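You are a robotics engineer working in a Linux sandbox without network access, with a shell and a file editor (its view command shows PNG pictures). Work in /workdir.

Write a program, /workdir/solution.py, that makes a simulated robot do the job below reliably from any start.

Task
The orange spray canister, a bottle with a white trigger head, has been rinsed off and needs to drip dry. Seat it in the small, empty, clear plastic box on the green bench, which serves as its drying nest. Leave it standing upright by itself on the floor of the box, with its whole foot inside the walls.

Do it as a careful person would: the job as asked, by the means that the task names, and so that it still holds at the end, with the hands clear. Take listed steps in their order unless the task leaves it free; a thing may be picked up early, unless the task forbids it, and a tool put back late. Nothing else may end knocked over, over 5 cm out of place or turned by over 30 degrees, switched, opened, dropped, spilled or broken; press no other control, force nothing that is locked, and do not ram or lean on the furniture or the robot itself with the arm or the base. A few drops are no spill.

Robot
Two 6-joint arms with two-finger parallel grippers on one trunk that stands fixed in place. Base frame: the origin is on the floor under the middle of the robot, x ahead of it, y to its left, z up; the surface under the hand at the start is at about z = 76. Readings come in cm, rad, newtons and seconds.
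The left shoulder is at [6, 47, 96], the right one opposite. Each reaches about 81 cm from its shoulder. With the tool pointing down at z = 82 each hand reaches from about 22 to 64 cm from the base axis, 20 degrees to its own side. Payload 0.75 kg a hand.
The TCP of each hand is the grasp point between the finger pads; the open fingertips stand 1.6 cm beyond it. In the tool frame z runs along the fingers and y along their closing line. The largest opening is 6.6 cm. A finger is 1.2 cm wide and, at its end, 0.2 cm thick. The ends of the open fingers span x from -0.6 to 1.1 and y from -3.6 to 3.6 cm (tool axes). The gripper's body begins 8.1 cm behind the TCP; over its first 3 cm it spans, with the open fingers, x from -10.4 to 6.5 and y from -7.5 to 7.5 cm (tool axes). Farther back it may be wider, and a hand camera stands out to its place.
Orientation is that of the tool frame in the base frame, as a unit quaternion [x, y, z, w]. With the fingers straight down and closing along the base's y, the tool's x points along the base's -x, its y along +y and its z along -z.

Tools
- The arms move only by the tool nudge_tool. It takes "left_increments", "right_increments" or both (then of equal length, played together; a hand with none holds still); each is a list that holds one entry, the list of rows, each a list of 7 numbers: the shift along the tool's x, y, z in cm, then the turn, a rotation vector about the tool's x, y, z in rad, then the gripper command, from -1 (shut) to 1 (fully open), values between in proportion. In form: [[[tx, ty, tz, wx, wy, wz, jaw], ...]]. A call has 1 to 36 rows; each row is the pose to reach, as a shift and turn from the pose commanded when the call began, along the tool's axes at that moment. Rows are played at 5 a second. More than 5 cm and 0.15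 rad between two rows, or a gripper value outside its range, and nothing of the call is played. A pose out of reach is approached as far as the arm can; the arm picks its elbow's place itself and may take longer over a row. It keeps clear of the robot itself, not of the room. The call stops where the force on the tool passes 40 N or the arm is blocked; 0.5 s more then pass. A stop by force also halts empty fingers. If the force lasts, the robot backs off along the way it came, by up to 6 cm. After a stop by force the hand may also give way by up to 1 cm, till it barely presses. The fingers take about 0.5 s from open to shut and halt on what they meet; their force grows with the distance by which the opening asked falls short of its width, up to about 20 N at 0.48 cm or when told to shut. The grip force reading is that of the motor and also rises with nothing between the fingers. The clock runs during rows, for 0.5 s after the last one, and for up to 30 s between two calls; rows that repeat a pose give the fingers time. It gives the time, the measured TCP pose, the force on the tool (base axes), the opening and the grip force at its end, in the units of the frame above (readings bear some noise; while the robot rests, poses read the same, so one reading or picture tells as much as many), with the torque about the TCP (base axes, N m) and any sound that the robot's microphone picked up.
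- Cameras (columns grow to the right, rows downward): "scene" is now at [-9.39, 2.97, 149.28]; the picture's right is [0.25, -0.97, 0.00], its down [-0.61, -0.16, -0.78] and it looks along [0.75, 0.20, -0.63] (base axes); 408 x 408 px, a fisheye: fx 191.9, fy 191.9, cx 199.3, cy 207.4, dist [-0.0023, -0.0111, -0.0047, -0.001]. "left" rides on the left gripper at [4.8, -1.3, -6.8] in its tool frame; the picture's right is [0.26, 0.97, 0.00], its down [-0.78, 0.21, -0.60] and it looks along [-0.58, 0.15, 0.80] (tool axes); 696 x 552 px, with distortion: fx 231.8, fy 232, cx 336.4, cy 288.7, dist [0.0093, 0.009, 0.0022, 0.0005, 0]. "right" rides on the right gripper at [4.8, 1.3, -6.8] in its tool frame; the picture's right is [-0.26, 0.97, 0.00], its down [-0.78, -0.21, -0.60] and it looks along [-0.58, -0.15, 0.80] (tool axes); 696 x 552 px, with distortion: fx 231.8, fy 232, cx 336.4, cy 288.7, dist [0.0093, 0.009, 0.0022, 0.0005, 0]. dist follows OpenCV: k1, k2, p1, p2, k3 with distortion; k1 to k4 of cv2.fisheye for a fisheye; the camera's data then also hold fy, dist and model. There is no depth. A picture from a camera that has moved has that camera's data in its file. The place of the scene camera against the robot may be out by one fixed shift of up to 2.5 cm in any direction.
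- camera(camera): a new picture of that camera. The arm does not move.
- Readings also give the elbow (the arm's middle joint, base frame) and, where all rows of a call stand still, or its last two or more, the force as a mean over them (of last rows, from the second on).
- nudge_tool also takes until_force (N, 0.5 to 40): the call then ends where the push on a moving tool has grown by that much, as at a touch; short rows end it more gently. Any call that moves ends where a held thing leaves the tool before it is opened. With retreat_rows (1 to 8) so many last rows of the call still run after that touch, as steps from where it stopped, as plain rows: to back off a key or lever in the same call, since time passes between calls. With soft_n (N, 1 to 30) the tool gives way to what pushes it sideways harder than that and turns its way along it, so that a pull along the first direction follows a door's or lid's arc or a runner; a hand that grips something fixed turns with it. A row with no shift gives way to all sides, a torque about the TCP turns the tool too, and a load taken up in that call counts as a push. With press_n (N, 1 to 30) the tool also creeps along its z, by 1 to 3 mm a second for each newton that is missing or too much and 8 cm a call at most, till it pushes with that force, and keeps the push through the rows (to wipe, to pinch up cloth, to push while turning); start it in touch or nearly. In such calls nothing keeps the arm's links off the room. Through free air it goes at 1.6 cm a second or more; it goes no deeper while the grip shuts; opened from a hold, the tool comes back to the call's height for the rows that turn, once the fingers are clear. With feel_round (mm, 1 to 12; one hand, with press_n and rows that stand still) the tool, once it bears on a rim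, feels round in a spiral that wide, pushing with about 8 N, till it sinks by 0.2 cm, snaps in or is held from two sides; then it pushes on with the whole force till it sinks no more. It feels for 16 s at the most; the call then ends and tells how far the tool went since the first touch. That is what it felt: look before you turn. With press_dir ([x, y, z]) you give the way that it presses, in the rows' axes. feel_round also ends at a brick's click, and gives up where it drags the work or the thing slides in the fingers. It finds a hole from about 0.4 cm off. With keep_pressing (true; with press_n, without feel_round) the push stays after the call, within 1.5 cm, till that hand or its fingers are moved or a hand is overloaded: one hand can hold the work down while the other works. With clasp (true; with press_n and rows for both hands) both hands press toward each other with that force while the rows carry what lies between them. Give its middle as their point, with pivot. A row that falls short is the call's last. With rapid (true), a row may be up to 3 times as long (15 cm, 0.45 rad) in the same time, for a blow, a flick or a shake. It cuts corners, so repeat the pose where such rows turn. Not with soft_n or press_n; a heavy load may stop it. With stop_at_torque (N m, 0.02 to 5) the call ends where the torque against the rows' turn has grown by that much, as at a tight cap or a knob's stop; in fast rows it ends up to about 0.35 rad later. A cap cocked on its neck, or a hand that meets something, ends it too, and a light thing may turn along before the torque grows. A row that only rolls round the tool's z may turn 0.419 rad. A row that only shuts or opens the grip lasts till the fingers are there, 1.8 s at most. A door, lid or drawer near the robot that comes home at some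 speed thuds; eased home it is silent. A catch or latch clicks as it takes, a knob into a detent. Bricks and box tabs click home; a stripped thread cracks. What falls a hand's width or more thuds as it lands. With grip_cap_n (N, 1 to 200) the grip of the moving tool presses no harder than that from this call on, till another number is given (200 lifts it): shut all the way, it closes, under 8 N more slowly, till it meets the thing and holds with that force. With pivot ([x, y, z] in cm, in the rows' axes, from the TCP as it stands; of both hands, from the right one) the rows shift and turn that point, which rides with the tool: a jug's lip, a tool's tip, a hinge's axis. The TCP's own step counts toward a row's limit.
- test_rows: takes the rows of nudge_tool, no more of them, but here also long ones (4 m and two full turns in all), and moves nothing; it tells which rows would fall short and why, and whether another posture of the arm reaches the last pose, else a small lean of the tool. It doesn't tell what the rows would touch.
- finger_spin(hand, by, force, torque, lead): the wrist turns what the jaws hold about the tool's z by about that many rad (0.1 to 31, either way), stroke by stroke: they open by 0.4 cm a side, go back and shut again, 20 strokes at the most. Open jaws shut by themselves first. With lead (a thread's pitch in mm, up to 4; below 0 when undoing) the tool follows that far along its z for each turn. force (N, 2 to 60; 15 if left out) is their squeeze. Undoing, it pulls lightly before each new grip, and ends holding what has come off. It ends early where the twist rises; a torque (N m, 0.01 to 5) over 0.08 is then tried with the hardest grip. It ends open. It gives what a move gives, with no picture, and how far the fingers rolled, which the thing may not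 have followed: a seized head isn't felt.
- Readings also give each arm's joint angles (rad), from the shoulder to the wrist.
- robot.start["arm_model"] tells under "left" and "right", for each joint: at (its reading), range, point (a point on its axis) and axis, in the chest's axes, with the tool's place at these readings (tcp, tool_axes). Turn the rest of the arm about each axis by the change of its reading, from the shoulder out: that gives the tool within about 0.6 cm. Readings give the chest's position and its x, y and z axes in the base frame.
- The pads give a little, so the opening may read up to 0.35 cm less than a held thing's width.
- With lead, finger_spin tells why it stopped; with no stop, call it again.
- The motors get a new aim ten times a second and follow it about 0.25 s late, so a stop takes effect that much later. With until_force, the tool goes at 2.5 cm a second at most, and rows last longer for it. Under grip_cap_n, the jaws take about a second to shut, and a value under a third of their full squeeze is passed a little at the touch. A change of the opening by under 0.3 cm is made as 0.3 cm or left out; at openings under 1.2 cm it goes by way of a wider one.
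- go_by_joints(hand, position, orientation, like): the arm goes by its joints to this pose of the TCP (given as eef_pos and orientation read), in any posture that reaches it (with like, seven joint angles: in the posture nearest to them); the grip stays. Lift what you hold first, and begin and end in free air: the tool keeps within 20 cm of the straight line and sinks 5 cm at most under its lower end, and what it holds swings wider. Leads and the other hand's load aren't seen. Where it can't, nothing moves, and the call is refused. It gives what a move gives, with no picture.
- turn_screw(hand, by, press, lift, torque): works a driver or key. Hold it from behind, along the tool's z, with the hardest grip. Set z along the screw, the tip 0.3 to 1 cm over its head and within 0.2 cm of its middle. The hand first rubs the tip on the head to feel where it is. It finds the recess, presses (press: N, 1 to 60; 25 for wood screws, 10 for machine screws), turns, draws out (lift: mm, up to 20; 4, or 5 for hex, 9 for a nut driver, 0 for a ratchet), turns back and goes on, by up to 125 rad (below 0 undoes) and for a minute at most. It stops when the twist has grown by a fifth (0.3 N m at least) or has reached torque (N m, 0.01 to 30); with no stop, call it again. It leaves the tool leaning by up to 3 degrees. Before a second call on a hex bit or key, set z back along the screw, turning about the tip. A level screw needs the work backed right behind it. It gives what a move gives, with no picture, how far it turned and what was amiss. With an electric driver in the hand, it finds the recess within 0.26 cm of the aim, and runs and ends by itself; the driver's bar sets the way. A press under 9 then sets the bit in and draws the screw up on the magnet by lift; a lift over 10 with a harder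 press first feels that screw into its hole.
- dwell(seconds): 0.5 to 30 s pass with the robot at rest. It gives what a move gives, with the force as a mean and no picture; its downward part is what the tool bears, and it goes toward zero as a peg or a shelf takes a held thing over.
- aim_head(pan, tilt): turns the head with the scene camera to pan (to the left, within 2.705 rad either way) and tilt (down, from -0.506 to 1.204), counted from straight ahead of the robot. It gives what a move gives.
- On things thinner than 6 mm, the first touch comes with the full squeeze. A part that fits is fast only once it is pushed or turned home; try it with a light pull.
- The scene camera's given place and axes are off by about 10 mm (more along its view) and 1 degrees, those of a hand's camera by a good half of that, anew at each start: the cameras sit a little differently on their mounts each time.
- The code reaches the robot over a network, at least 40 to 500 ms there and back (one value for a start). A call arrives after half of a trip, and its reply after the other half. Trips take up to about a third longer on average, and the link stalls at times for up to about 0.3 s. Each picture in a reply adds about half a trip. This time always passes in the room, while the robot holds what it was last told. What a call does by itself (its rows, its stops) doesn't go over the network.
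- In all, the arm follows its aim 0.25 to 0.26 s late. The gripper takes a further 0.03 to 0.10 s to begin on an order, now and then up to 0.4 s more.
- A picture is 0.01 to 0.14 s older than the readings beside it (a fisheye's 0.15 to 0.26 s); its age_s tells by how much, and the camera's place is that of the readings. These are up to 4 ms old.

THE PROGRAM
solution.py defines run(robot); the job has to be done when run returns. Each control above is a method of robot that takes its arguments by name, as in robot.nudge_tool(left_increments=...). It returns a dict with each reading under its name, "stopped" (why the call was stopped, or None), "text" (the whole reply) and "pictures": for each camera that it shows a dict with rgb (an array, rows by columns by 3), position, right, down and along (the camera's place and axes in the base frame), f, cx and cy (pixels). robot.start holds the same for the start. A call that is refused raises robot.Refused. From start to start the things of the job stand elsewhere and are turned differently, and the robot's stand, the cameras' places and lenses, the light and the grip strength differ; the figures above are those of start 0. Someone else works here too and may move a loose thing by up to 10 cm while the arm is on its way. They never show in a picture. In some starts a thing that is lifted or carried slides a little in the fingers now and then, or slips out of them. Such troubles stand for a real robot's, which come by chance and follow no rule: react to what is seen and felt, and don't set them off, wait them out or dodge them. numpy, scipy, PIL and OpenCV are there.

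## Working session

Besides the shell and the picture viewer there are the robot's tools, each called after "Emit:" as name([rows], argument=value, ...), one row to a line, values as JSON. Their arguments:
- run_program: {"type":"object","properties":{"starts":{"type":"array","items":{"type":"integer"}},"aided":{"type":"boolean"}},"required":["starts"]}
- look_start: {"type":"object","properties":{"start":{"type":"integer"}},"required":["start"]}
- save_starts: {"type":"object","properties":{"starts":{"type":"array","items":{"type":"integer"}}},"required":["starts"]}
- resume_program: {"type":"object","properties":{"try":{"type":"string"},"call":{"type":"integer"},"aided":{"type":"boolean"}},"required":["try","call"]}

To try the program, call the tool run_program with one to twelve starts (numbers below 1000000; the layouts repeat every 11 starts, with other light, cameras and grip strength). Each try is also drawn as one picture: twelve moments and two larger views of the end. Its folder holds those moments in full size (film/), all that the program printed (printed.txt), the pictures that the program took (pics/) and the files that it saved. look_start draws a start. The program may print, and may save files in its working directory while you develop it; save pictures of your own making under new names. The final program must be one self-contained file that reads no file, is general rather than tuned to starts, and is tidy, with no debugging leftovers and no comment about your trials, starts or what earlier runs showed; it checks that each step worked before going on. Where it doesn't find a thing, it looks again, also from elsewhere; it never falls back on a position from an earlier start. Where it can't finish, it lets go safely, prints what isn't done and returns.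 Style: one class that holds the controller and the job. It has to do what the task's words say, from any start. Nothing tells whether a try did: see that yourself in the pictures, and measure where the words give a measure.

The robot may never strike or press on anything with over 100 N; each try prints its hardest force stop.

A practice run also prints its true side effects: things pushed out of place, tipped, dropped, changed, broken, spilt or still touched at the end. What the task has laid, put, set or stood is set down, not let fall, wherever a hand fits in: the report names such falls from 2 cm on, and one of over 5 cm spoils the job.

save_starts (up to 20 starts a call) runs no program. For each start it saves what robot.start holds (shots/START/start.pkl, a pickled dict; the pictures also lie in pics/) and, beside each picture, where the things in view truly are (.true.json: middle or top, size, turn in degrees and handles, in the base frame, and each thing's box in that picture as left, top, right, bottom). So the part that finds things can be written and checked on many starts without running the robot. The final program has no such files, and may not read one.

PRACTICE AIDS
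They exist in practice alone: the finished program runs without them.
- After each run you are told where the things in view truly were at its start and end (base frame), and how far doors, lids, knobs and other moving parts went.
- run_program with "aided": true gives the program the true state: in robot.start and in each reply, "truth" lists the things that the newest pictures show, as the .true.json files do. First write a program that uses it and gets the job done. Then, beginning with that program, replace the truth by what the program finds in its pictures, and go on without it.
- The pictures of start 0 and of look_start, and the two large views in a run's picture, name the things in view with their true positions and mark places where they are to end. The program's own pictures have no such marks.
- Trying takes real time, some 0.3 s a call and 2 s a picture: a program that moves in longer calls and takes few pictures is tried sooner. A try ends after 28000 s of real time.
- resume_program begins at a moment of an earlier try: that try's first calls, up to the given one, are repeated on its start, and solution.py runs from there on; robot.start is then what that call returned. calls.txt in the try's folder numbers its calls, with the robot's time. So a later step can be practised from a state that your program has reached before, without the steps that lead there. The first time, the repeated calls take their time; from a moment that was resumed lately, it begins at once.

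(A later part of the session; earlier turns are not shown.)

```bash
cd /workdir && ls && wc -l src/*.py && cat build.sh && cat src/a_head.py src/b_shapes.py
```

```text
build.sh
dev
lg.sh
lst.py
pics
runs
shots
sm.py
solution.py
src
src_v1
start0
  129 src/a_head.py
   97 src/b_shapes.py
   21 src/c_init.py
  267 src/d_vision.py
  123 src/e_look.py
  163 src/f_arms.py
  317 src/g_job.py
   74 src/z_dev.py
 1191 total
#!/bin/bash
# usage: build.sh [dev]
cd /workdir/src
cat a_head.py b_shapes.py c_init.py d_vision.py e_look.py f_arms.py g_job.py > /workdir/dev/prog.py
if [ "$1" = dev ]; then cat /workdir/dev/prog.py z_dev.py > /workdir/solution.py
elif [ "$1" = final ]; then cp /workdir/dev/prog.py /workdir/solution.py; fi
"""Stand the orange spray bottle in the clear box.

The bottle, the box and the fingertips are known by their shapes.  Their outlines are
fitted to the pictures together with the error of each camera's place, so that the
bottle is measured against the fingers for the grasp and against the box for the
setting down.  One hand carries the bottle by its head while the other one watches.

Lengths are in cm and angles in rad.  A pose is a pair (position, axes as columns).
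"""
import itertools

import cv2
import numpy as np
from scipy.spatial.transform import Rotation

HANDS = ("left", "right")
UP = np.array([0.0, 0.0, 1.0])
CAMERAS = HANDS + ("scene",)
BENCH = 76.0                        # height of the bench
PLATE = (20.5, 84.0)                # front edge and top of the plate that the arms stand on
BOX_HEIGHT, BOX_FLOOR = 6.1, 0.4
BOTTLE_HEIGHT = 22.5
LOW, HIGH = 3.0, BOX_HEIGHT + 2.0   # how high the foot is carried over the bench and over the box
STANDOFF, RISE = 10.0, 7.0          # how far from the grasp a hand comes in, and from how far above that
EASY_REACH = 59.0                   # farther from its shoulder a loaded arm grows too stiff to steer
STANDING, FALLEN = 0.09, 0.35       # the lean up to which the bottle may be let go, and from which it has fallen
ENOUGH = 0.35                       # weight of evidence at which a thing counts as seen
TIE = (0.5, 0.4, 1.5)               # how far a point of the held bottle may shift along its axes between two looks
ATTEMPTS = 10
STILL = (np.zeros(3), np.eye(3))
HALF_TURN = (np.zeros(3), np.diag([-1.0, -1.0, 1.0]))


def unit(v):
    return v / (np.linalg.norm(v, axis=-1, keepdims=True) + 1e-12)


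def turned(vector):
    return cv2.Rodrigues(np.asarray(vector, float))[0]


def turn_of(axes):
    return Rotation.from_matrix(axes).as_rotvec()


def rot_y(angle):
    return turned([0, angle, 0])


def rot_z(angle):
    return turned([0, 0, angle])


def wrap(angle, period=2 * np.pi):
    return (angle + period / 2) % period - period / 2


def compose(a, b):
    return a[0] + a[1] @ b[0], a[1] @ b[1]


def invert(pose):
    return -pose[1].T @ pose[0], pose[1].T


def shifted(pose, by):
    return pose[0] + by, pose[1]


def lean(pose):
    return np.arccos(np.clip(pose[1][2, 2], -1, 1))


def heading(pose):
    """The turn about the vertical that is left when a pose is stood up the shortest way."""
    return np.arctan2(pose[1][1, 0] - pose[1][0, 1], pose[1][0, 0] + pose[1][1, 1])


def upright(pose, height=0.0):
    return np.array([*pose[0][:2], BENCH + height]), rot_z(heading(pose))


def apart(a, b):
    """The distance and the angle between two poses."""
    return np.linalg.norm(a[0] - b[0]), np.linalg.norm(turn_of(a[1].T @ b[1]))


def placed(balls, pose):
    return np.c_[balls[:, :3] @ pose[1].T + pose[0], balls[:, 3]]


def path_through(poses, step, turn_step=0.1):
    """Poses along the straight lines from the first pose through all the others."""
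    path = []
    for a, b in zip(poses, poses[1:]):
        turn = turn_of(b[1] @ a[1].T)
        count = int(max(np.linalg.norm(b[0] - a[0]) / step, np.linalg.norm(turn) / turn_step)) + 1
        path += [(a[0] + (b[0] - a[0]) * t, turned(turn * t) @ a[1]) for t in np.arange(1, count + 1) / count]
    return path


def ramp(x, low, high):
    return np.clip((x - low) / (high - low), 0, 1)


def tool_axes(azimuth, tilt, roll=0.0):
    """Fingers tilted from straight down toward the azimuth; with no roll the camera is underneath."""
    return rot_z(azimuth) @ rot_y(np.pi - tilt) @ rot_z(roll)


def oval(z, a, b, power=2.0):
    t = np.linspace(0, 2 * np.pi, 28, endpoint=False)
    radius = (np.abs(np.cos(t)) ** power + np.abs(np.sin(t)) ** power) ** (-1 / power)
    return np.c_[a * radius * np.cos(t), b * radius * np.sin(t), np.full(len(t), z)]


def rounded(z, a, b, radius):
    t = (np.arange(4)[:, None] + np.linspace(0, 1, 5)) * np.pi / 2
    corner = np.sign([np.cos(t.mean(1)), np.sin(t.mean(1))])[:, :, None]
    x, y = corner[0] * (a - radius) + radius * np.cos(t), corner[1] * (b - radius) + radius * np.sin(t)
    return np.c_[x.ravel(), y.ravel(), np.full(t.size, z)]


def slab(profile, half, bevel):
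    """A convex (x, z) profile drawn out to both sides, with bevelled edges."""
    profile = np.array(profile, float)
    inner = profile - bevel * unit(unit(profile - np.roll(profile, 1, 0)) + unit(profile - np.roll(profile, -1, 0)))
    return np.array([[x, side * y, z] for side in (-1, 1)
                     for points, y in ((profile, half - bevel), (inner, half)) for x, z in points])


# Kinds of surface.  A shape is a list of convex parts, each with its kind and its corners.
ORANGE, WHITE, MILK, DARK, RIM = range(5)


def bottle_shape():
    """The origin is under the middle of the foot and x points along the nozzle."""
    rings = [oval(*ring) for ring in (
        (0, 3.32, 1.88, 2.4), (0.52, 4.04, 2.6, 2.6), (8.21, 4.05, 2.53, 2.6), (9.26, 3.69, 2.38, 2.5),
        (10.4, 3.14, 1.93, 2.4), (12, 2.29, 1.82, 2.3), (13.2, 1.65, 1.62), (14.2, 1.31, 1.31), (16.4, 1.31, 1.31))]
    parts = [(ORANGE, np.vstack(pair)) for pair in zip(rings, rings[1:])]
    parts += [(ORANGE, np.vstack([oval(low, radius, radius), oval(high, radius, radius)]))
              for low, high, radius in ((16.43, 18.21, 1.62), (18.43, 19.38, 1.05))]
    parts += [(ORANGE, slab([(3.27, 19.85), (4.0, 20.22), (4.64, 17.66), (4.01, 17.71)], 0.7, 0.1)),
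              (ORANGE, slab([(4.01, 17.71), (4.64, 17.66), (4.37, 15.75), (3.87, 15.69)], 0.7, 0.1)),
              (WHITE, slab([(-2.32, 22.18), (4.27, 22.45), (4.41, 20.52), (0.97, 19.52), (-1.94, 19.3),
                            (-3.55, 20.63), (-3.03, 21.75)], 1.2, 0.19)),
              (WHITE, slab([(-1.94, 19.3), (-3.4, 18.42), (-4.0, 18.66), (-3.55, 20.63), (-3.03, 21.75)], 1.2, 0.19)),
              (ORANGE, slab([(4.46, 20.77), (5.73, 20.77), (5.73, 22.26), (4.46, 22.26)], 0.78, 0.1))]

    low, high, end, half, power = 1.5, 7.43, 3.63, np.array([4.04, 2.6, 1]), 2.6
    label = [(x, z, (0, 0, way)) for x in np.linspace(-end, end, 11)[1:-1] for z, way in ((low, 1), (high, -1))]
    label += [(x, z, (-np.sign(x), 0, 0)) for x in (-end, end) for z in np.linspace(low, high, 10)[1:-1]]
    points = np.array([(x, side * half[1] * (1 - abs(x / half[0]) ** power) ** (1 / power), z)
                       for side in (-1, 1) for x, z, _ in label])
    facing = unit(np.sign(points) * np.abs(points / half) ** (power - 1) / half * [1, 1, 0])
    across = np.array([inward for _, _, inward in label] * 2, float)
    across = unit(across - facing * (across * facing).sum(1, keepdims=True))

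    def order(part, eye):
        if part[0] == WHITE:
            return 1 if eye[2] > 19.4 else -1
        return 2 if part[1][:, 0].min() > 4 and eye[0] > 4.4 else 0

    return dict(parts=parts, order=order, middle=10 * UP, marks=(ORANGE, points, facing, across),
                blank=lambda p: (p[:, 2] > low - 0.1) & (p[:, 2] < high + 0.2) & (np.abs(p[:, 0]) < end + 0.25),
                balls=np.array([(0, 0, 3, 4.3), (0, 0, 8, 4.2), (0, 0, 13, 2.3), (0, 0, 17, 2), (-2.5, 0, 20.4, 2),
                                (0, 0, 21, 1.8), (2.5, 0, 21, 1.8), (4.6, 0, 21.4, 1.4), (4.2, 0, 17.4, 1.5)]))


def box_shape():
    """The origin is under the middle of the floor and x points along the long side."""
    parts = [(MILK, np.vstack([rounded(0.1, 7.03, 3.65, 2.2), rounded(5.7, 7.65, 4.03, 1.83)])),
             (MILK, np.vstack([rounded(BOX_HEIGHT, 8.1, 4.5, 2.54), rounded(5.63, 8.1, 4.5, 2.54)]))]
    crest = rounded(5.77, 7.64, 4.2, 2.15)
    sides = np.roll(crest, -1, 0) - crest
    counts = [1, 1, 1, 1, 12, 1, 1, 1, 1, 5] * 2
    points = np.array([corner + side * (k + 0.5) / count
                       for corner, side, count in zip(crest, sides, counts) for k in range(count)])
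    marks = RIM, points, np.tile(UP, (len(points), 1)), np.repeat(unit(np.cross(sides, UP)), counts, 0)
    return dict(parts=parts, order=lambda part, eye: 0, middle=3 * UP, marks=marks,
                blank=lambda p: np.zeros(len(p), bool),
                balls=np.array([(x, y, 3.6, 3.4) for x in (-5.5, -1.8, 1.8, 5.5) for y in (-2, 2)]))


def finger_shape():
    """The ends of the open fingers, in the tool frame."""
    sections = (1.6, (-0.1, 0.88), (3.26, 3.45)), (-2.0, (-1.45, 1.49), (3.57, 4.92))
    parts = [(DARK, np.array([(x, side * y, z) for z, xs, ys in sections for x in xs for y in ys])) for side in (-1, 1)]
    return dict(parts=parts, order=lambda part, eye: 0, middle=np.zeros(3), blank=lambda p: p[:, 2] < -1.7)


SHAPES = dict(bottle=bottle_shape(), box=box_shape(), fingers=finger_shape())
FOOT = oval(0, 3.9, 2.45, 2.6)
NOZZLE = (np.array([5.2, 0, 21.6]), np.eye(3))
STEP_FILTER = np.array([1, 1.5, 1.5, 1, 0, -1, -1.5, -1.5, -1]) / 5
RIDGE_FILTER = np.array([-0.35, -0.1, 0.1, 0.25, 0.3, 0.25, 0.1, -0.1, -0.35])

# Balls (x, y, z, radius) that fill the hand, in the tool frame: fingers first, then body, camera and wrist.
FINGER_BALLS = [(0.3, side * y, z, radius) for side in (-1, 1)
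                for y, z, radius in ((3.5, 1, 0.7), (3.9, -1.5, 1.2), (4.5, -4, 1.8), (5, -6.5, 2.3))]
HAND_BALLS = np.array(FINGER_BALLS + [(x, y, -10.1, 2) for x in (-4, 0, 4.5) for y in (-5.5, 0, 5.5)] + [
    (-8.4, 0, -10.1, 2), (4.8, 0, -7.8, 2.2), (-9, 0, -12, 3), (0, 0, -14, 4), (0, 0, -20, 4.5)])


def grasp_list():
    """Ways to hold the bottle, with the tool's pose and its way out in the bottle's frame.

    Fingers round the neck have the collar to bear on; on the head they hold by friction alone, which is
    a risk where the bottle is lifted high.  From the side they must fit in between neck and trigger.
    """
    grasps = []
    sides = {0: 0, 180: 0, 25: 0.2, -25: 0.2, 50: 0.7, -50: 0.7, 90: 3, -90: 3}
    for tilt, (azimuth, cost) in itertools.product((70, 80, 90), sides.items()):
        axes = tool_axes(*np.radians([azimuth, tilt, 0]))
        grasps.append(dict(pose=(14.7 * UP - 0.2 * axes[:, 2], axes), out=-axes[:, 2], widths=(2.2, 3.4), risk=0,
                           jaw=0.45 if 30 < abs(azimuth) < 180 else 1.0,
                           cost=cost + max(80 - tilt, 2 * (tilt - 80)) / 100))
    for tilt, azimuth, roll in itertools.product((3, 15, 30, 45, 60, 75, 85), (0, 180), (0, 180)):
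        axes = tool_axes(*np.radians([azimuth, tilt, roll]))
        grasps.append(dict(pose=(20.4 * UP, axes), out=unit(UP - axes[:, 2]), widths=(1.9, 2.8),
                           jaw=1.0, cost=1.5 + abs(tilt - 20) / 60 + 0.2 * (roll == 0), risk=4))
    return grasps


GRASPS = grasp_list()
```

```bash
cd /workdir && cat src/c_init.py src/d_vision.py
```

```text
class Job:
    def __init__(self, robot):
        self.robot, self.now = robot, robot.start
        self.dice = np.random.default_rng(0)
        self.arm = {hand: self.measure_arm(hand) for hand in HANDS}
        self.aim = {hand: self.reading(hand) for hand in HANDS}     # the poses last commanded
        self.jaw = dict.fromkeys(HANDS, 1.0)
        self.mount = dict.fromkeys(CAMERAS, STILL)    # each camera on its mount, against its given place
        self.error = dict.fromkeys(CAMERAS, STILL)    # each camera as last fitted, against its mounted place
        self.tips = {}                                # each tool frame as its own camera sees it
        self.calibrated = set()                       # the hands whose camera has found the fingers
        self.where = {}                               # the poses of bottle and box
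        self.front = np.inf                           # the least x at which a thing was seen to stand on the bench
        self.hand = None                              # the hand that is at the bottle
        self.grasp = None                             # the way in which that hand takes it
        self.grip = None                              # the bottle in that hand's tool frame, while it is held
        self.stood = False                            # whether the bottle was last set down, rather than lost
        self.failed = []                              # the grasps that didn't come off

    # ------------------------------------------------------------------ pictures

    @staticmethod
    def view_of(picture, name):
        """A picture as maps of how much each pixel looks like each kind of surface."""
        rgb = cv2.GaussianBlur(picture["rgb"].astype(np.float32), (0, 0), 0.6)
        r, g, b = cv2.split(rgb + 2)
        least, most = np.minimum(np.minimum(r, g), b), np.maximum(np.maximum(r, g), b)
        green = (r < 0.6 * g) & (b < 1.05 * g) & (b > 0.6 * g) & (g > 50)
        level, pale = (np.median(g[green]), np.median((r / g)[green])) if green.sum() > 500 else (130.0, 0.25)
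        hue = (g - b) / np.maximum(r - b, 1)
        orange = ramp((r - b) / r, 0.28, 0.55) * ramp(r - g, 5, 25) * ramp(hue, 0.1, 0.25) * ramp(r, 35, 60)
        white = ramp(least / most, 0.6, 0.8) * ramp(least / level, 0.6, 1.0)
        milk = ramp(r / g, pale + 0.06, pale + 0.3) * ramp(r / g, 1.15, 1.0) * ramp(g / level, 0.45, 0.65)
        dark = ramp(most / level, 0.85, 0.5)
        width = 5 if name == "scene" else 13
        rim = ramp(cv2.morphologyEx(least, cv2.MORPH_TOPHAT, np.ones((width, width), np.uint8)) / level, 0.03, 0.2)
        u, _, v = np.linalg.svd(np.column_stack([picture["right"], picture["down"], picture["along"]]))
        return dict(name=name, picture=picture, pose=(np.array(picture["position"], float), u @ v),
                    grain=1.0 if name == "scene" else 2.0, wobble=0.02 if name == "scene" else 0.07, cover=(),
                    maps=np.array([orange, white, milk, dark, rim], np.float32),
                    tones=np.array([r - (g + b) / 2, least, r - g, -most, least], np.float32))

    @staticmethod
    def project(view, points):
        """Pixels of points that are given in the camera's frame."""
        lens = view["picture"]
        k = lens["dist"]
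        x, y, z = np.moveaxis(points, -1, 0)
        if lens["model"] == "fisheye":
            r = np.hypot(x, y) + 1e-9
            t = np.arctan2(r, z)
            t2 = t * t
            scale = t * (1 + t2 * (k[0] + t2 * (k[1] + t2 * (k[2] + t2 * k[3])))) / r
            u, v = x * scale, y * scale
        else:
            z = np.maximum(z, 0.3)
            x, y = x / z, y / z
            r2 = x * x + y * y
            scale = 1 + r2 * (k[0] + r2 * (k[1] + r2 * k[4]))
            u = x * scale + 2 * k[2] * x * y + k[3] * (r2 + 2 * x * x)
            v = y * scale + 2 * k[3] * x * y + k[2] * (r2 + 2 * y * y)
        return np.stack([lens["f"] * u + lens["cx"], lens["fy"] * v + lens["cy"]], -1)

    @staticmethod
    def in_frame(view, pixels, margin=0):
        height, width = view["maps"].shape[1:]
        return np.all((pixels >= margin) & (pixels <= np.array([width, height]) - 1 - margin), -1)

    def read(self, view, layers, kinds, pixels):
        """The value of each kind's layer at the pixels (rows, columns, 2), and zero outside the picture."""
        stack = view[layers]
        inside = self.in_frame(view, pixels)
        u = np.where(inside, pixels[..., 0], -9).astype(np.float32)
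        v = np.where(inside, pixels[..., 1] + kinds * stack.shape[1], -9).astype(np.float32)
        return cv2.remap(stack.reshape(-1, stack.shape[2]), u, v, cv2.INTER_LINEAR)

    # ------------------------------------------------------------------ outlines

    def hulls(self, view, shape, seen):
        """The convex parts of a shape as the camera sees them, hindmost first."""
        eye = invert(seen)[0]
        found = []
        for kind, corners in sorted(shape["parts"], key=lambda part: shape["order"](part, eye)):
            points = corners @ seen[1].T + seen[0]
            if points[:, 2].min() > 1.0:
                pixels = self.project(view, points)
                ring = cv2.convexHull(pixels.astype(np.float32), returnPoints=False)[:, 0]
                sides = np.roll(pixels[ring], -1, 0) - pixels[ring]
                found.append((kind, corners[ring], pixels[ring], sides, unit(sides[:, ::-1] * [1, -1])))
        return found

    @staticmethod
    def beyond(hull, pixels):
        """How far the pixels lie outside a hull."""
        return (pixels @ hull[4].T - (hull[2] * hull[4]).sum(1)).max(1)

    def outline(self, view, shape, seen, cover=()):
        """Points (in the shape's frame) along its visible edges, their outward normals in the picture, their kinds."""
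        hulls = self.hulls(view, shape, seen)
        eye = invert(seen)[0]
        points, normals, kinds = [np.zeros((0, 3))], [np.zeros((0, 2))], [np.zeros(0, int)]
        for i, (kind, corners, pixels, sides, outward) in enumerate(hulls):
            run = np.r_[0, np.cumsum(np.linalg.norm(sides, axis=1))]
            at = np.linspace(0, run[-1], int(np.clip(run[-1] / (2.5 * view["grain"]), 6, 90)), endpoint=False)
            side = np.searchsorted(run, at, "right") - 1
            share = ((at - run[side]) / (run[side + 1] - run[side] + 1e-9))[:, None]
            point = corners[side] * (1 - share) + np.roll(corners, -1, 0)[side] * share
            probe = pixels[side] + sides[side] * share + outward[side] * view["grain"]
            keep = ~shape["blank"](point)
            for j, hull in enumerate(hulls):
                if j > i or (j < i and hull[0] == kind):
                    keep &= self.beyond(hull, probe) > 0
            points.append(point[keep]), normals.append(outward[side][keep]), kinds.append(np.full(keep.sum(), kind))
        if "marks" in shape:
            kind, point, facing, across = shape["marks"]
            here, along, over = (self.project(view, p @ seen[1].T + seen[0]) for p in
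                                 (point, point + 0.1 * np.cross(facing, across), point + 0.1 * across))
            normal = unit((along - here)[:, ::-1] * [1, -1])
            normal *= np.sign((normal * (over - here)).sum(1))[:, None]
            keep = (unit(eye - point) * facing).sum(1) > 0.3
            for hull in hulls:
                if hull[1][:, 2].min() > point[:, 2].max() + 1 and eye[2] > 0:
                    keep &= self.beyond(hull, here) > 0
            points.append(point[keep]), normals.append(normal[keep]), kinds.append(np.full(keep.sum(), kind))
        points, normals, kinds = np.vstack(points), np.vstack(normals), np.concatenate(kinds)
        pixels = self.project(view, points @ seen[1].T + seen[0])
        keep = np.ones(len(points), bool)
        for hull in cover:
            keep &= self.beyond(hull, pixels) > 2 * view["grain"]
        return points[keep], normals[keep], kinds[keep]

    def edges(self, view, shape, seen, reach, cover=()):
        """Where the picture has each point of the outline, looking so many pixels to both sides."""
        points, normals, kinds = self.outline(view, shape, seen, cover)
        pixels = self.project(view, points @ seen[1].T + seen[0])
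        keep = self.in_frame(view, pixels, 6)
        points, normals, kinds, pixels = points[keep], normals[keep], kinds[keep], pixels[keep]
        if not len(points):
            return dict(points=points, normals=normals, pixels=pixels, share=0.0, count=0)
        step = view["grain"] / 2

        def across(layers, which, middles, count):
            offsets = np.arange(-count, count + 1)[:, None] * step
            return self.read(view, layers, which[:, None], middles[:, None] + offsets * normals[:, None])

        span = int(reach)
        runs = np.lib.stride_tricks.sliding_window_view(across("maps", kinds, pixels, span + 4), 9, 1)
        ridge = kinds == RIM
        answer = np.where(ridge[:, None], runs @ RIDGE_FILTER, runs @ STEP_FILTER)
        offsets = np.arange(-span, span + 1)
        best = np.argmax(answer * np.exp(-0.5 * (offsets / span) ** 2), 1)
        strength = answer[np.arange(len(best)), best]
        tone = across("tones", kinds, pixels + (offsets[best] * step)[:, None] * normals, 4)
        inner, outer = tone[:, :2].mean(1, keepdims=True), tone[:, -2:].mean(1, keepdims=True)
        crossing = np.clip((tone - outer) / np.maximum(inner - outer, 1), 0, 1).sum(1) - 4.5
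        crest = np.maximum(tone - np.maximum(inner, outer), 0) + 1e-6
        offset = offsets[best] + np.clip(np.where(ridge, crest @ np.arange(-4, 5) / crest.sum(1), crossing), -2, 2)
        good = (strength > 0.3) & (ridge | (inner - outer > 10)[:, 0])
        close = good & (np.abs(offset) < 2.2)
        hidden = ~close & (kinds != DARK) & (across("maps", np.full(len(kinds), DARK), pixels, 3).min(1) > 0.5)
        return dict(points=points[good], normals=normals[good], count=close.sum(),
                    pixels=(pixels + (offset * step)[:, None] * normals)[good],
                    share=close.sum() / (len(close) - 0.8 * hidden.sum() + 10))

    def likeness(self, view, shape, seen, positions, axes, cover=()):
        """How well the outline as seen at one pose fits the picture at many others (in the camera's frame)."""
        points, normals, kinds = self.outline(view, shape, seen, cover)
        if len(points) < 8:
            return np.zeros(len(positions))
        pick = np.linspace(0, len(points) - 1, min(len(points), 70)).astype(int)
        points, normals, kinds = points[pick], normals[pick], kinds[pick]
        pixels = self.project(view, points @ np.swapaxes(axes, -1, -2) + positions[:, None])
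        gap = normals * max(1.5, 0.45 * view["picture"]["f"] / np.linalg.norm(seen[0] + seen[1] @ points.mean(0)))
        inner, outer = pixels - gap * (kinds != RIM)[:, None], pixels + gap * np.where(kinds == RIM, 1.6, 1)[:, None]
        inner, outer = self.read(view, "maps", kinds, inner), self.read(view, "maps", kinds, outer)
        return (inner * (1 - 0.8 * outer)).mean(1)

    # ------------------------------------------------------------------ fitting

    def misses(self, poses, match):
        """A camera, a thing, points on it, by how much each misses its edge, the slopes of that and the weights."""
        view, thing, edges = match
        (eye, frame), (middle, axes) = poses[view["name"]], poses[thing]
        world = edges["points"] @ axes.T + middle
        pixels = self.project(view, (world - eye + np.vstack([np.zeros(3), 0.01 * np.eye(3)])[:, None]) @ frame)
        miss = ((pixels - edges["pixels"]) * edges["normals"]).sum(-1)
        miss, slope = miss[0], (miss[1:] - miss[0]).T / 0.01
        scale = max(0.5 * view["grain"], 1.5 * np.median(np.abs(miss)))
        weight = min(1, 40 / len(miss)) / (scale ** 2 + miss ** 2) / (1 + (miss / (3 * scale)) ** 2)
        return view["name"], thing, world, miss, slope, weight * min(1, edges["share"] / 0.55) ** 2

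    def slides(self, poses):
        """The like for the held bottle, which tends to stay where it was between the fingers."""
        balls = SHAPES["bottle"]["balls"]
        world = np.repeat(placed(balls, poses["bottle"])[:, :3], 3, 0)
        before = placed(balls, compose(poses[self.hand], compose(self.tips[self.hand], self.grip)))[:, :3]
        slope = np.tile(poses["bottle"][1].T, (len(balls), 1))
        miss = ((world - np.repeat(before, 3, 0)) * slope).sum(1)
        return self.hand, "bottle", world, miss, slope, 1 / (np.tile(TIE, len(balls)) ** 2 + miss ** 2)

    def adjust(self, poses, priors, matches):
        """Least squares over the poses of things and cameras.  A match is (view, thing, edges)."""
        names = list(poses)
        slot = {name: slice(6 * i, 6 * i + 6) for i, name in enumerate(names)}
        stiffness = np.concatenate([1 / np.array(priors[name][1], float) for name in names]) ** 2
        poses = dict(poses)
        for _ in range(3):
            off = np.concatenate([np.r_[poses[n][0] - priors[n][0][0], turn_of(poses[n][1] @ priors[n][0][1].T)]
                                  for n in names])
            for name in names:
                if priors[name][1][5] > 5:
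                    up = poses[name][1] @ priors[name][0][1][2]
                    off[slot[name]][3:] = np.cross(UP, up)
            normal, pull = np.diag(stiffness), stiffness * off
            terms = [self.misses(poses, match) for match in matches if len(match[2]["points"]) > 5]
            if self.grip is not None and self.hand in poses and "bottle" in poses:
                terms.append(self.slides(poses))
            for camera, thing, world, miss, slope, weight in terms:
                rows = np.zeros((len(miss), len(off)))
                rows[:, slot[thing]] = np.c_[slope, np.cross(world - poses[thing][0], slope)]
                rows[:, slot[camera]] = -np.c_[slope, np.cross(world - poses[camera][0], slope)]
                normal, pull = normal + (rows.T * weight) @ rows, pull + (rows.T * weight) @ miss
            change = -np.linalg.solve(normal, pull)
            for name in names:
                step = change[slot[name]]
                poses[name] = poses[name][0] + step[:3], turned(step[3:]) @ poses[name][1]
        return poses

    def snap(self, view, thing, pose, spread, wobble, cover=()):
        """Draws a pose onto the edges of one picture.  Gives it as seen from the camera, and the edges."""
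        name = view["name"]
        poses = {thing: pose, name: view["pose"]}
        priors = {thing: (pose, spread), name: (view["pose"], [1e-3] * 3 + [wobble] * 3)}
        for reach in (10, 7, 5, 4):
            edges = self.edges(view, SHAPES[thing], compose(invert(poses[name]), poses[thing]), reach, cover)
            poses = self.adjust(poses, priors, [(view, thing, edges)])
        seen = compose(invert(poses[name]), poses[thing])
        return seen, self.edges(view, SHAPES[thing], seen, 4, cover)

    def lock_on(self, view, thing, pose, spread, wobble, cover=()):
        """Finds a thing near a pose in one picture, by a random search that narrows round its best guesses."""
        scale = np.r_[np.minimum(spread, [9, 9, 9, 0.4, 0.4, 0.4]), [wobble] * 3]
        eye, frame = view["pose"]
        middle = SHAPES[thing]["middle"]

        def place(guesses):
            own, swing = (Rotation.from_rotvec(guesses[:, i:i + 3]).as_matrix() for i in (3, 6))
            foot = pose[0] + pose[1] @ middle + guesses[:, :3] - own @ pose[1] @ middle
            return (swing @ (foot - eye)[..., None])[..., 0] @ frame, frame.T @ swing @ own @ pose[1]

        best = self.snap(view, thing, pose, spread, wobble, cover)
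        for width in (1.0, 1.5, 0.6, 1.0):
            if best[1]["share"] > 0.7:
                break
            guesses = np.vstack([np.zeros(9), self.dice.normal(size=(2500, 9)) * width])
            for shrink in (0.35, 0.2, 0.1, 0.0):
                positions, axes = place(guesses * scale)
                score = self.likeness(view, SHAPES[thing], (positions[0], axes[0]), positions, axes, cover)
                elite = guesses[np.argsort(0.002 * (guesses ** 2).sum(1) - score)[:25]]
                guesses = np.vstack([elite, np.repeat(elite, 40, 0) + self.dice.normal(size=(1000, 9)) * shrink])
            positions, axes = place(guesses[:1] * scale)
            tried = self.snap(view, thing, compose(view["pose"], (positions[0], axes[0])), spread, wobble, cover)
            if tried[1]["count"] * tried[1]["share"] > 1.1 * best[1]["count"] * best[1]["share"]:
                best = tried
        return best

    def search(self, view, thing, postures, cover=()):
        """Looks over the whole bench for a thing in any of the postures (height and axes)."""
        shape, back = SHAPES[thing], invert(view["pose"])
        pitch = 1.2
        grid = np.array([(x * pitch, y * pitch, 0) for x in range(-5, 6) for y in range(-5, 6)])
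        guesses = []
        for x, y in itertools.product(np.arange(24, 66, 11 * pitch), np.arange(-53, 60, 11 * pitch)):
            found = []
            for height, axes in postures:
                middles = (grid + [x, y, BENCH + height + axes[2] @ shape["middle"]]) @ back[1].T + back[0]
                likely = self.read(view, "maps", shape["parts"][0][0], self.project(view, middles)[None])[0] > 0.3
                if likely.any():
                    turn = back[1] @ axes
                    positions = middles[likely] - turn @ shape["middle"]
                    score = self.likeness(view, shape, (positions[len(positions) // 2], turn), positions, turn, cover)
                    found.append((score.max(), compose(view["pose"], (positions[score.argmax()], turn))))
            guesses += sorted(found, key=lambda guess: -guess[0])[:4]
        guesses = sorted(guesses, key=lambda guess: -guess[0])[:8]
        fits = [self.snap(view, thing, pose, [2, 2, 0.2, 0.02, 0.02, 9], view["wobble"], cover) for _, pose in guesses]
        return sorted(fits, key=lambda fit: -fit[1]["share"])
```

```bash
cd /workdir && cat src/e_look.py src/f_arms.py
```

```text
    # ------------------------------------------------------------------ looking

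    def view(self, name):
        view = self.view_of(self.robot.camera(camera=name)["pictures"][name], name)
        view["pose"] = compose(view["pose"], self.mount[name])
        return view

    def calibrate(self, hand):
        """Finds how a hand's camera sits on its mount, from the open fingers in its picture."""
        self.mount[hand] = STILL
        view = self.view(hand)
        given = compose(invert(view["pose"]), self.reading(hand))
        seen, edges = self.lock_on(view, "fingers", self.reading(hand), [0.6] * 3 + [0.01] * 3, 0.01)
        self.tips[hand] = seen if edges["share"] > 0.55 else given
        self.mount[hand] = compose(given, invert(self.tips[hand]))
        if edges["share"] > 0.55:
            self.calibrated.add(hand)

    def expect(self, thing, pose):
        """What to expect of a thing that was last taken to be at this pose: a pose and its spread."""
        if thing == "bottle" and self.grip is not None:
            return pose, [1.5, 1.5, 1.5, 0.12, 0.12, 0.15]
        if thing == "box":
            return upright(pose), [1.5, 1.5, 0.15, 0.01, 0.01, 0.15]
        if lean(pose) < 0.08 and abs(pose[0][2] - BENCH) < 1.2:
            inside = "box" in self.where and self.over_box(pose)
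            return upright(pose, BOX_FLOOR * inside), [1.5, 1.5, 0.25, 0.05, 0.05, 0.15]
        return pose, [1.5, 1.5, 1.0, 0.12, 0.12, 0.15]

    def fuse(self, views, things, matches):
        """Fits things and cameras to all pictures at once and drops the matches that disagree with the rest."""
        priors = {view["name"]: (view["pose"], [1.5] * 3 + [0.017] * 3 if view["name"] == "scene" else
                                 [0.7] * 3 + [0.07] * 3) for view in views}
        for thing, pose in things.items():
            pose, spread = self.expect(thing, pose)
            priors[thing] = pose, [8, 8, *spread[2:5], 9]
        while True:
            poses = {name: prior[0] for name, prior in priors.items()}
            for _ in range(3):
                poses = self.adjust(poses, priors, matches)
            again = [(view, thing, self.edges(view, SHAPES[thing], compose(invert(poses[view["name"]]), poses[thing]),
                                              4, view["cover"] if thing == "box" else ())) for view, thing, _ in matches]
            kept = [new[2]["share"] / old[2]["share"] for old, new in zip(matches, again)]
            strained = max(np.linalg.norm(turn_of(poses[view["name"]][1] @ view["pose"][1].T))
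                           / priors[view["name"]][1][5] for view in views) > 4
            if not matches or (min(kept) > 0.6 and not strained):
                return self.adjust(poses, priors, again), again
            weakest = np.argmin([match[2]["share"] * match[2]["count"] ** 0.3 for match in again])
            matches = matches[:weakest] + matches[weakest + 1:]

    def confirm(self, views, thing, pose, doubt=1.0):
        """Tests a guess against all pictures.  Gives the weight of the evidence, a better pose and the matches."""
        pose, spread = self.expect(thing, pose)
        matches = []
        for view in views:
            seen = compose(invert(compose(view["pose"], self.error[view["name"]])), pose)
            cover = view["cover"] if thing == "box" else ()
            points = self.outline(view, SHAPES[thing], seen, cover)[0]
            if self.in_frame(view, self.project(view, points @ seen[1].T + seen[0])).sum() > 25:
                _, edges = self.lock_on(view, thing, compose(view["pose"], seen), np.multiply(spread, doubt),
                                        view["wobble"], cover)
                if edges["share"] > 0.3 and edges["count"] > 20:
                    matches.append((view, thing, edges))
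        poses, matches = self.fuse(views, {thing: pose}, matches)
        weight = sum(max(0, edges["share"] - 0.3) for _, _, edges in matches)
        for view, _, _ in matches if thing == "bottle" else ():
            nozzle = self.project(view, compose(compose(invert(poses[view["name"]]), poses[thing]), NOZZLE)[0])
            orange, white = (self.read(view, "maps", kind, nozzle[None, None]).item() for kind in (ORANGE, WHITE))
            weight *= 1 + 0.08 * (orange - white)
        return weight, poses[thing], matches

    def hunt(self, views, thing, best):
        """Searches all pictures for a thing and gives the guess that they bear out best."""
        yaws = [rot_z(yaw) for yaw in np.arange(0, 2 * np.pi, np.pi / 8)]
        rounds = [[(0, rot_z(yaw)) for yaw in np.arange(0, np.pi, np.pi / 12)]] if thing == "box" else [
            [(0, yaw) for yaw in yaws],
            [(2.6, yaw @ turned([side * np.pi / 2, 0, 0])) for yaw in yaws for side in (-1, 1)],
            [(height, yaw @ turned(side * np.array(tip))) for yaw in yaws for side in (-1, 1)
             for height, tip in ((4.2, (0, 1.3, 0)), (2.6, (1.15, 0, 0)))]]
        for postures in rounds:
            leads = [(edges["share"], compose(view["pose"], seen)) for view in views for seen, edges in self.search(
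                view, thing, postures, view["cover"] if thing == "box" else ())[:2] if edges["share"] > 0.25]
            tried = []
            for _, pose in sorted(leads, key=lambda lead: -lead[0]):
                if len(tried) < 3 and all(np.linalg.norm(pose[0] - other) > 4 for other in tried):
                    tried.append(pose[0])
                    best = max(best, self.confirm(views, thing, pose), key=lambda guess: guess[0])
            if best[0] > 2 * ENOUGH:
                break
        return best

    def look(self):
        """Measures bottle, box and hands in new pictures.  Gives for each thing the cameras that saw it."""
        views = [self.view(name) for name in CAMERAS]
        if self.grip is not None:
            self.where["bottle"] = compose(self.tool(self.hand), self.grip)
        things, matches = {}, []
        for thing in ("bottle", "box"):
            best = self.confirm(views, thing, self.where[thing]) if thing in self.where else (0, None, [])
            if thing == "bottle" and self.grip is not None:
                if best[0] < 2 * ENOUGH:
                    best = max(best, self.confirm(views, thing, self.where[thing], 2.5), key=lambda guess: guess[0])
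            elif best[0] < (2 * ENOUGH if thing == "bottle" and self.hand is None else ENOUGH):
                best = self.hunt(views, thing, best)
            if best[2] and thing == "bottle" and self.hand is None:
                best = max(best, self.confirm(views, thing, compose(best[1], HALF_TURN)), key=lambda guess: guess[0])
            if best[0] >= ENOUGH:
                things[thing] = best[1]
                matches += best[2]
            if thing == "bottle" and things:
                for view in views:
                    eye = self.fuse(views, things, matches)[0][view["name"]]
                    view["cover"] = self.hulls(view, SHAPES[thing], compose(invert(eye), things[thing]))
        poses, matches = self.fuse(views, things, matches)
        seen = dict(bottle=set(), box=set())
        for view, thing, _ in matches:
            seen[thing].add(view["name"])
            self.where[thing] = poses[thing]
            self.error[view["name"]] = compose(invert(view["pose"]), poses[view["name"]])
        if self.grip is not None and seen["bottle"]:
            self.grip = compose(invert(self.tool(self.hand)), self.where["bottle"])
        return seen

    # ------------------------------------------------------------------ the arms' geometry

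    def measure_arm(self, hand):
        """Link lengths and joint ranges, from the robot's model turned back to zero readings."""
        model, chest, real = self.now["arm_model"][hand], self.now["chest position"], [0, 1, 3, 4, 5, 6]
        points = np.vstack([np.array(model["point"])[real], model["tcp"]]) + chest
        axes, at = unit(np.array(model["axis"])[real]), np.array(model["at"])[real]
        for i in reversed(range(6)):
            back = turned(-axes[i] * at[i])
            points[i + 1:] = (points[i + 1:] - points[i]) @ back.T + points[i]
            axes[i + 1:] = axes[i + 1:] @ back.T
        upper = points[2] - points[1]
        return dict(shoulder=points[1], upper=np.linalg.norm(upper), bend=np.arctan2(upper[0], upper[2]),
                    fore=np.linalg.norm(points[4] - points[2]), tool=np.linalg.norm(points[6] - points[4]),
                    sign=np.sign(axes.sum(1)), range=np.array(model["range"])[real])

    @staticmethod
    def other(hand):
        return HANDS[hand == "left"]

    def reading(self, hand):
        return np.array(self.now[hand + "_eef_pos"]), Rotation.from_quat(self.now[hand + "_orientation"]).as_matrix()

    def tool(self, hand):
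        """The tool's pose: its reading, corrected by what its camera last showed."""
        return compose(compose(self.reading(hand), invert(self.tips[hand])), compose(self.error[hand], self.tips[hand]))

    def joints(self, hand):
        return np.delete(self.now[hand + "_joint angles"], 2)

    def forward(self, hand, joints):
        """The tool's pose, the elbow and the wrist."""
        arm = self.arm[hand]
        q = joints * arm["sign"]
        elbow = arm["shoulder"] + rot_z(q[0]) @ rot_y(q[1] + arm["bend"])[:, 2] * arm["upper"]
        fore = rot_z(q[0]) @ rot_y(q[1] + q[2])
        wrist = elbow + fore[:, 2] * arm["fore"]
        axes = fore @ rot_z(q[3]) @ rot_y(q[4]) @ rot_z(q[5])
        return (wrist + axes[:, 2] * arm["tool"], axes), elbow, wrist

    def inverse(self, hand, pose):
        """The postures that reach a pose within the joints' ranges."""
        arm = self.arm[hand]
        wrist = pose[0] - pose[1][:, 2] * arm["tool"] - arm["shoulder"]
        span = np.linalg.norm(wrist)
        cosine = (span ** 2 - arm["upper"] ** 2 - arm["fore"] ** 2) / (2 * arm["upper"] * arm["fore"])
        if abs(cosine) >= 1:
            return []
        knee, waist = np.arccos(cosine), np.arctan2(wrist[1], wrist[0])
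        pitch = np.arccos(wrist[2] / span) - np.arctan2(arm["fore"] * np.sin(knee), arm["upper"] + arm["fore"] * cosine)
        m = (rot_z(waist) @ rot_y(pitch + knee)).T @ pose[1]
        postures = [arm["sign"] * [waist, pitch - arm["bend"], knee + arm["bend"], np.arctan2(s * m[1, 2], s * m[0, 2]),
                                   s * np.arccos(np.clip(m[2, 2], -1, 1)), np.arctan2(s * m[2, 1], -s * m[2, 0])]
                    for s in (1, -1)]
        return [q for q in postures if np.all((q > arm["range"][:, 0] + 0.08) & (q < arm["range"][:, 1] - 0.08))]

    def follow(self, hand, joints, path):
        """The postures along a path, or None if the arm can't follow it smoothly."""
        postures = [joints]
        for pose in path:
            near = [q for q in self.inverse(hand, pose) if np.abs(q - postures[-1]).max() < 0.55]
            if not near:
                return None
            postures.append(near[0])
        return np.array(postures)

    def strain(self, hand, postures):
        """A cost for coming near a joint's end, a straight wrist or a straight elbow."""
        arm = self.arm[hand]
        room = np.minimum(postures - arm["range"][:, 0], arm["range"][:, 1] - postures).min()
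        return 9 * (max(0, 0.35 - room) + max(0, 0.5 - np.abs(postures[:, 4]).min())
                    + max(0, 0.85 - (postures[:, 2] - arm["bend"]).min()))

    def balls(self, hand, joints):
        """Balls that fill the hand, the upper arm and the forearm."""
        pose, elbow, wrist = self.forward(hand, joints)
        links = [(*(a + (b - a) * t), 4.5) for a, b in ((self.arm[hand]["shoulder"], elbow), (elbow, wrist))
                 for t in (0.4, 0.6, 0.8, 1.0)]
        return np.vstack([placed(HAND_BALLS, pose), links])

    def obstacles(self, *things):
        return np.vstack([np.zeros((0, 4))] + [placed(SHAPES[thing]["balls"], self.where[thing])
                                               for thing in things if thing in self.where])

    def clearance(self, hand, joints, obstacles, floor=BENCH, finger_allowance=0.0):
        """The least gap from an arm to the floor, the bench's back, the plate, its own shoulder and the obstacles."""
        def gaps(to):
            return (np.linalg.norm(balls[:, None, :3] - to[:, :3], axis=2) - to[:, 3]).min(1, initial=np.inf)

        balls, count, shoulder = self.balls(hand, joints), len(HAND_BALLS), self.arm[hand]["shoulder"]
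        own = gaps(np.array([(*(shoulder - 8 * UP), 10), (*shoulder, 7), *balls[count:count + 4]]))
        own[count:] = np.inf
        plate = np.linalg.norm(np.maximum(balls[:, [0, 2]] - PLATE, 0), axis=1)
        back = max([35] + [pose[0][0] for pose in self.where.values()]) + 25
        gap = np.min([balls[:, 2] - floor, back - balls[:, 0], plate, own, gaps(obstacles)], 0) - balls[:, 3]
        gap[:len(FINGER_BALLS)] += finger_allowance
        return gap.min()

    def route(self, hand, goal, floor=BENCH + 6):
        """Postures that lead to the goal with room to spare, or None."""
        start, idle = self.joints(hand), self.other(hand)
        obstacles = np.vstack([self.obstacles("bottle", "box"), self.balls(idle, self.joints(idle))])
        ends = [(q, self.clearance(hand, q, obstacles, floor)) for q in (start, goal)]

        def free(a, b):
            return all(self.clearance(hand, q, obstacles, floor)
                       > min(3.5, *(gap - 0.3 + 8 * np.abs(q - end).max() for end, gap in ends))
                       for q in np.linspace(a, b, int(np.abs(b - a).max() / 0.06) + 2)[1:])

        def raised(q, by):
            return np.clip(q - [0, by, 0, 0, 0, 0], *(self.arm[hand]["range"] + [0.1, -0.1]).T)

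        middle = (start + goal) / 2
        ways = [[]] + [[raised(q, by) for q in via] for by in (0.2, 0.4, 0.6, 0.9)
                       for via in ([middle], [start], [goal], [start, goal])]
        ways += [[raised(middle + self.dice.normal(size=6) * spread, 0.3)] for spread in np.linspace(0.2, 0.6, 60)]
        return next((way + [goal] for way in ways if all(map(free, [start] + way, way + [goal]))), None)

    # ------------------------------------------------------------------ moving

    def note(self, hand, reply, aim):
        """Takes in the reply to a move; a move that was stopped is a setback."""
        self.now = reply
        self.aim[hand] = self.reading(hand) if reply["stopped"] else aim
        if reply["stopped"]:
            raise RuntimeError(f"the {hand} hand was stopped: {reply['stopped']}")

    def travel(self, hand, way):
        """Goes through the postures in legs so short that the robot takes no path of its own."""
        way = [self.joints(hand)] + way
        for joints in (q for a, b in zip(way, way[1:]) for q in np.linspace(a, b, int(np.abs(b - a).max() / 0.9) + 2)[1:]):
            pose = self.forward(hand, joints)[0]
            self.note(hand, self.robot.go_by_joints(
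                hand=hand, position=pose[0].tolist(), orientation=Rotation.from_matrix(pose[1]).as_quat().tolist(),
                like=np.insert(joints, 2, 0.0).tolist()), pose)

    def play(self, hand, aims, jaws=None):
        jaws = [self.jaw[hand]] * len(aims) if jaws is None else jaws
        for first in range(0, len(aims), 36):
            part = list(zip(aims, jaws))[first:first + 36]
            steps = [(compose(invert(self.aim[hand]), aim), jaw) for aim, jaw in part]
            rows = [[*step[0].tolist(), *turn_of(step[1]).tolist(), float(jaw)] for step, jaw in steps]
            self.jaw[hand] = part[-1][1]
            self.note(hand, self.robot.nudge_tool(**{hand + "_increments": [rows]}), part[-1][0])

    def move(self, hand, *poses, step=1.5):
        """Takes the tool along straight lines, its command staying as far ahead of it as it is now."""
        at, aim = self.tool(hand), self.aim[hand]
        self.play(hand, path_through([aim] + [(pose[0] - at[0] + aim[0], pose[1] @ at[1].T @ aim[1])
                                              for pose in poses], step))

    def reach(self, hand, *poses, step=1.5, within=0.3):
        """Moves, then makes up for what the soft joints have fallen short by."""
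        self.move(hand, *poses, step=step)
        for _ in range(2):
            distance, angle = apart(poses[-1], self.tool(hand))
            if distance < within and angle < 0.1 * within:
                break
            self.move(hand, poses[-1], step=step)

    def set_jaws(self, hand, jaws):
        self.play(hand, [self.aim[hand]] * len(jaws), jaws)
```

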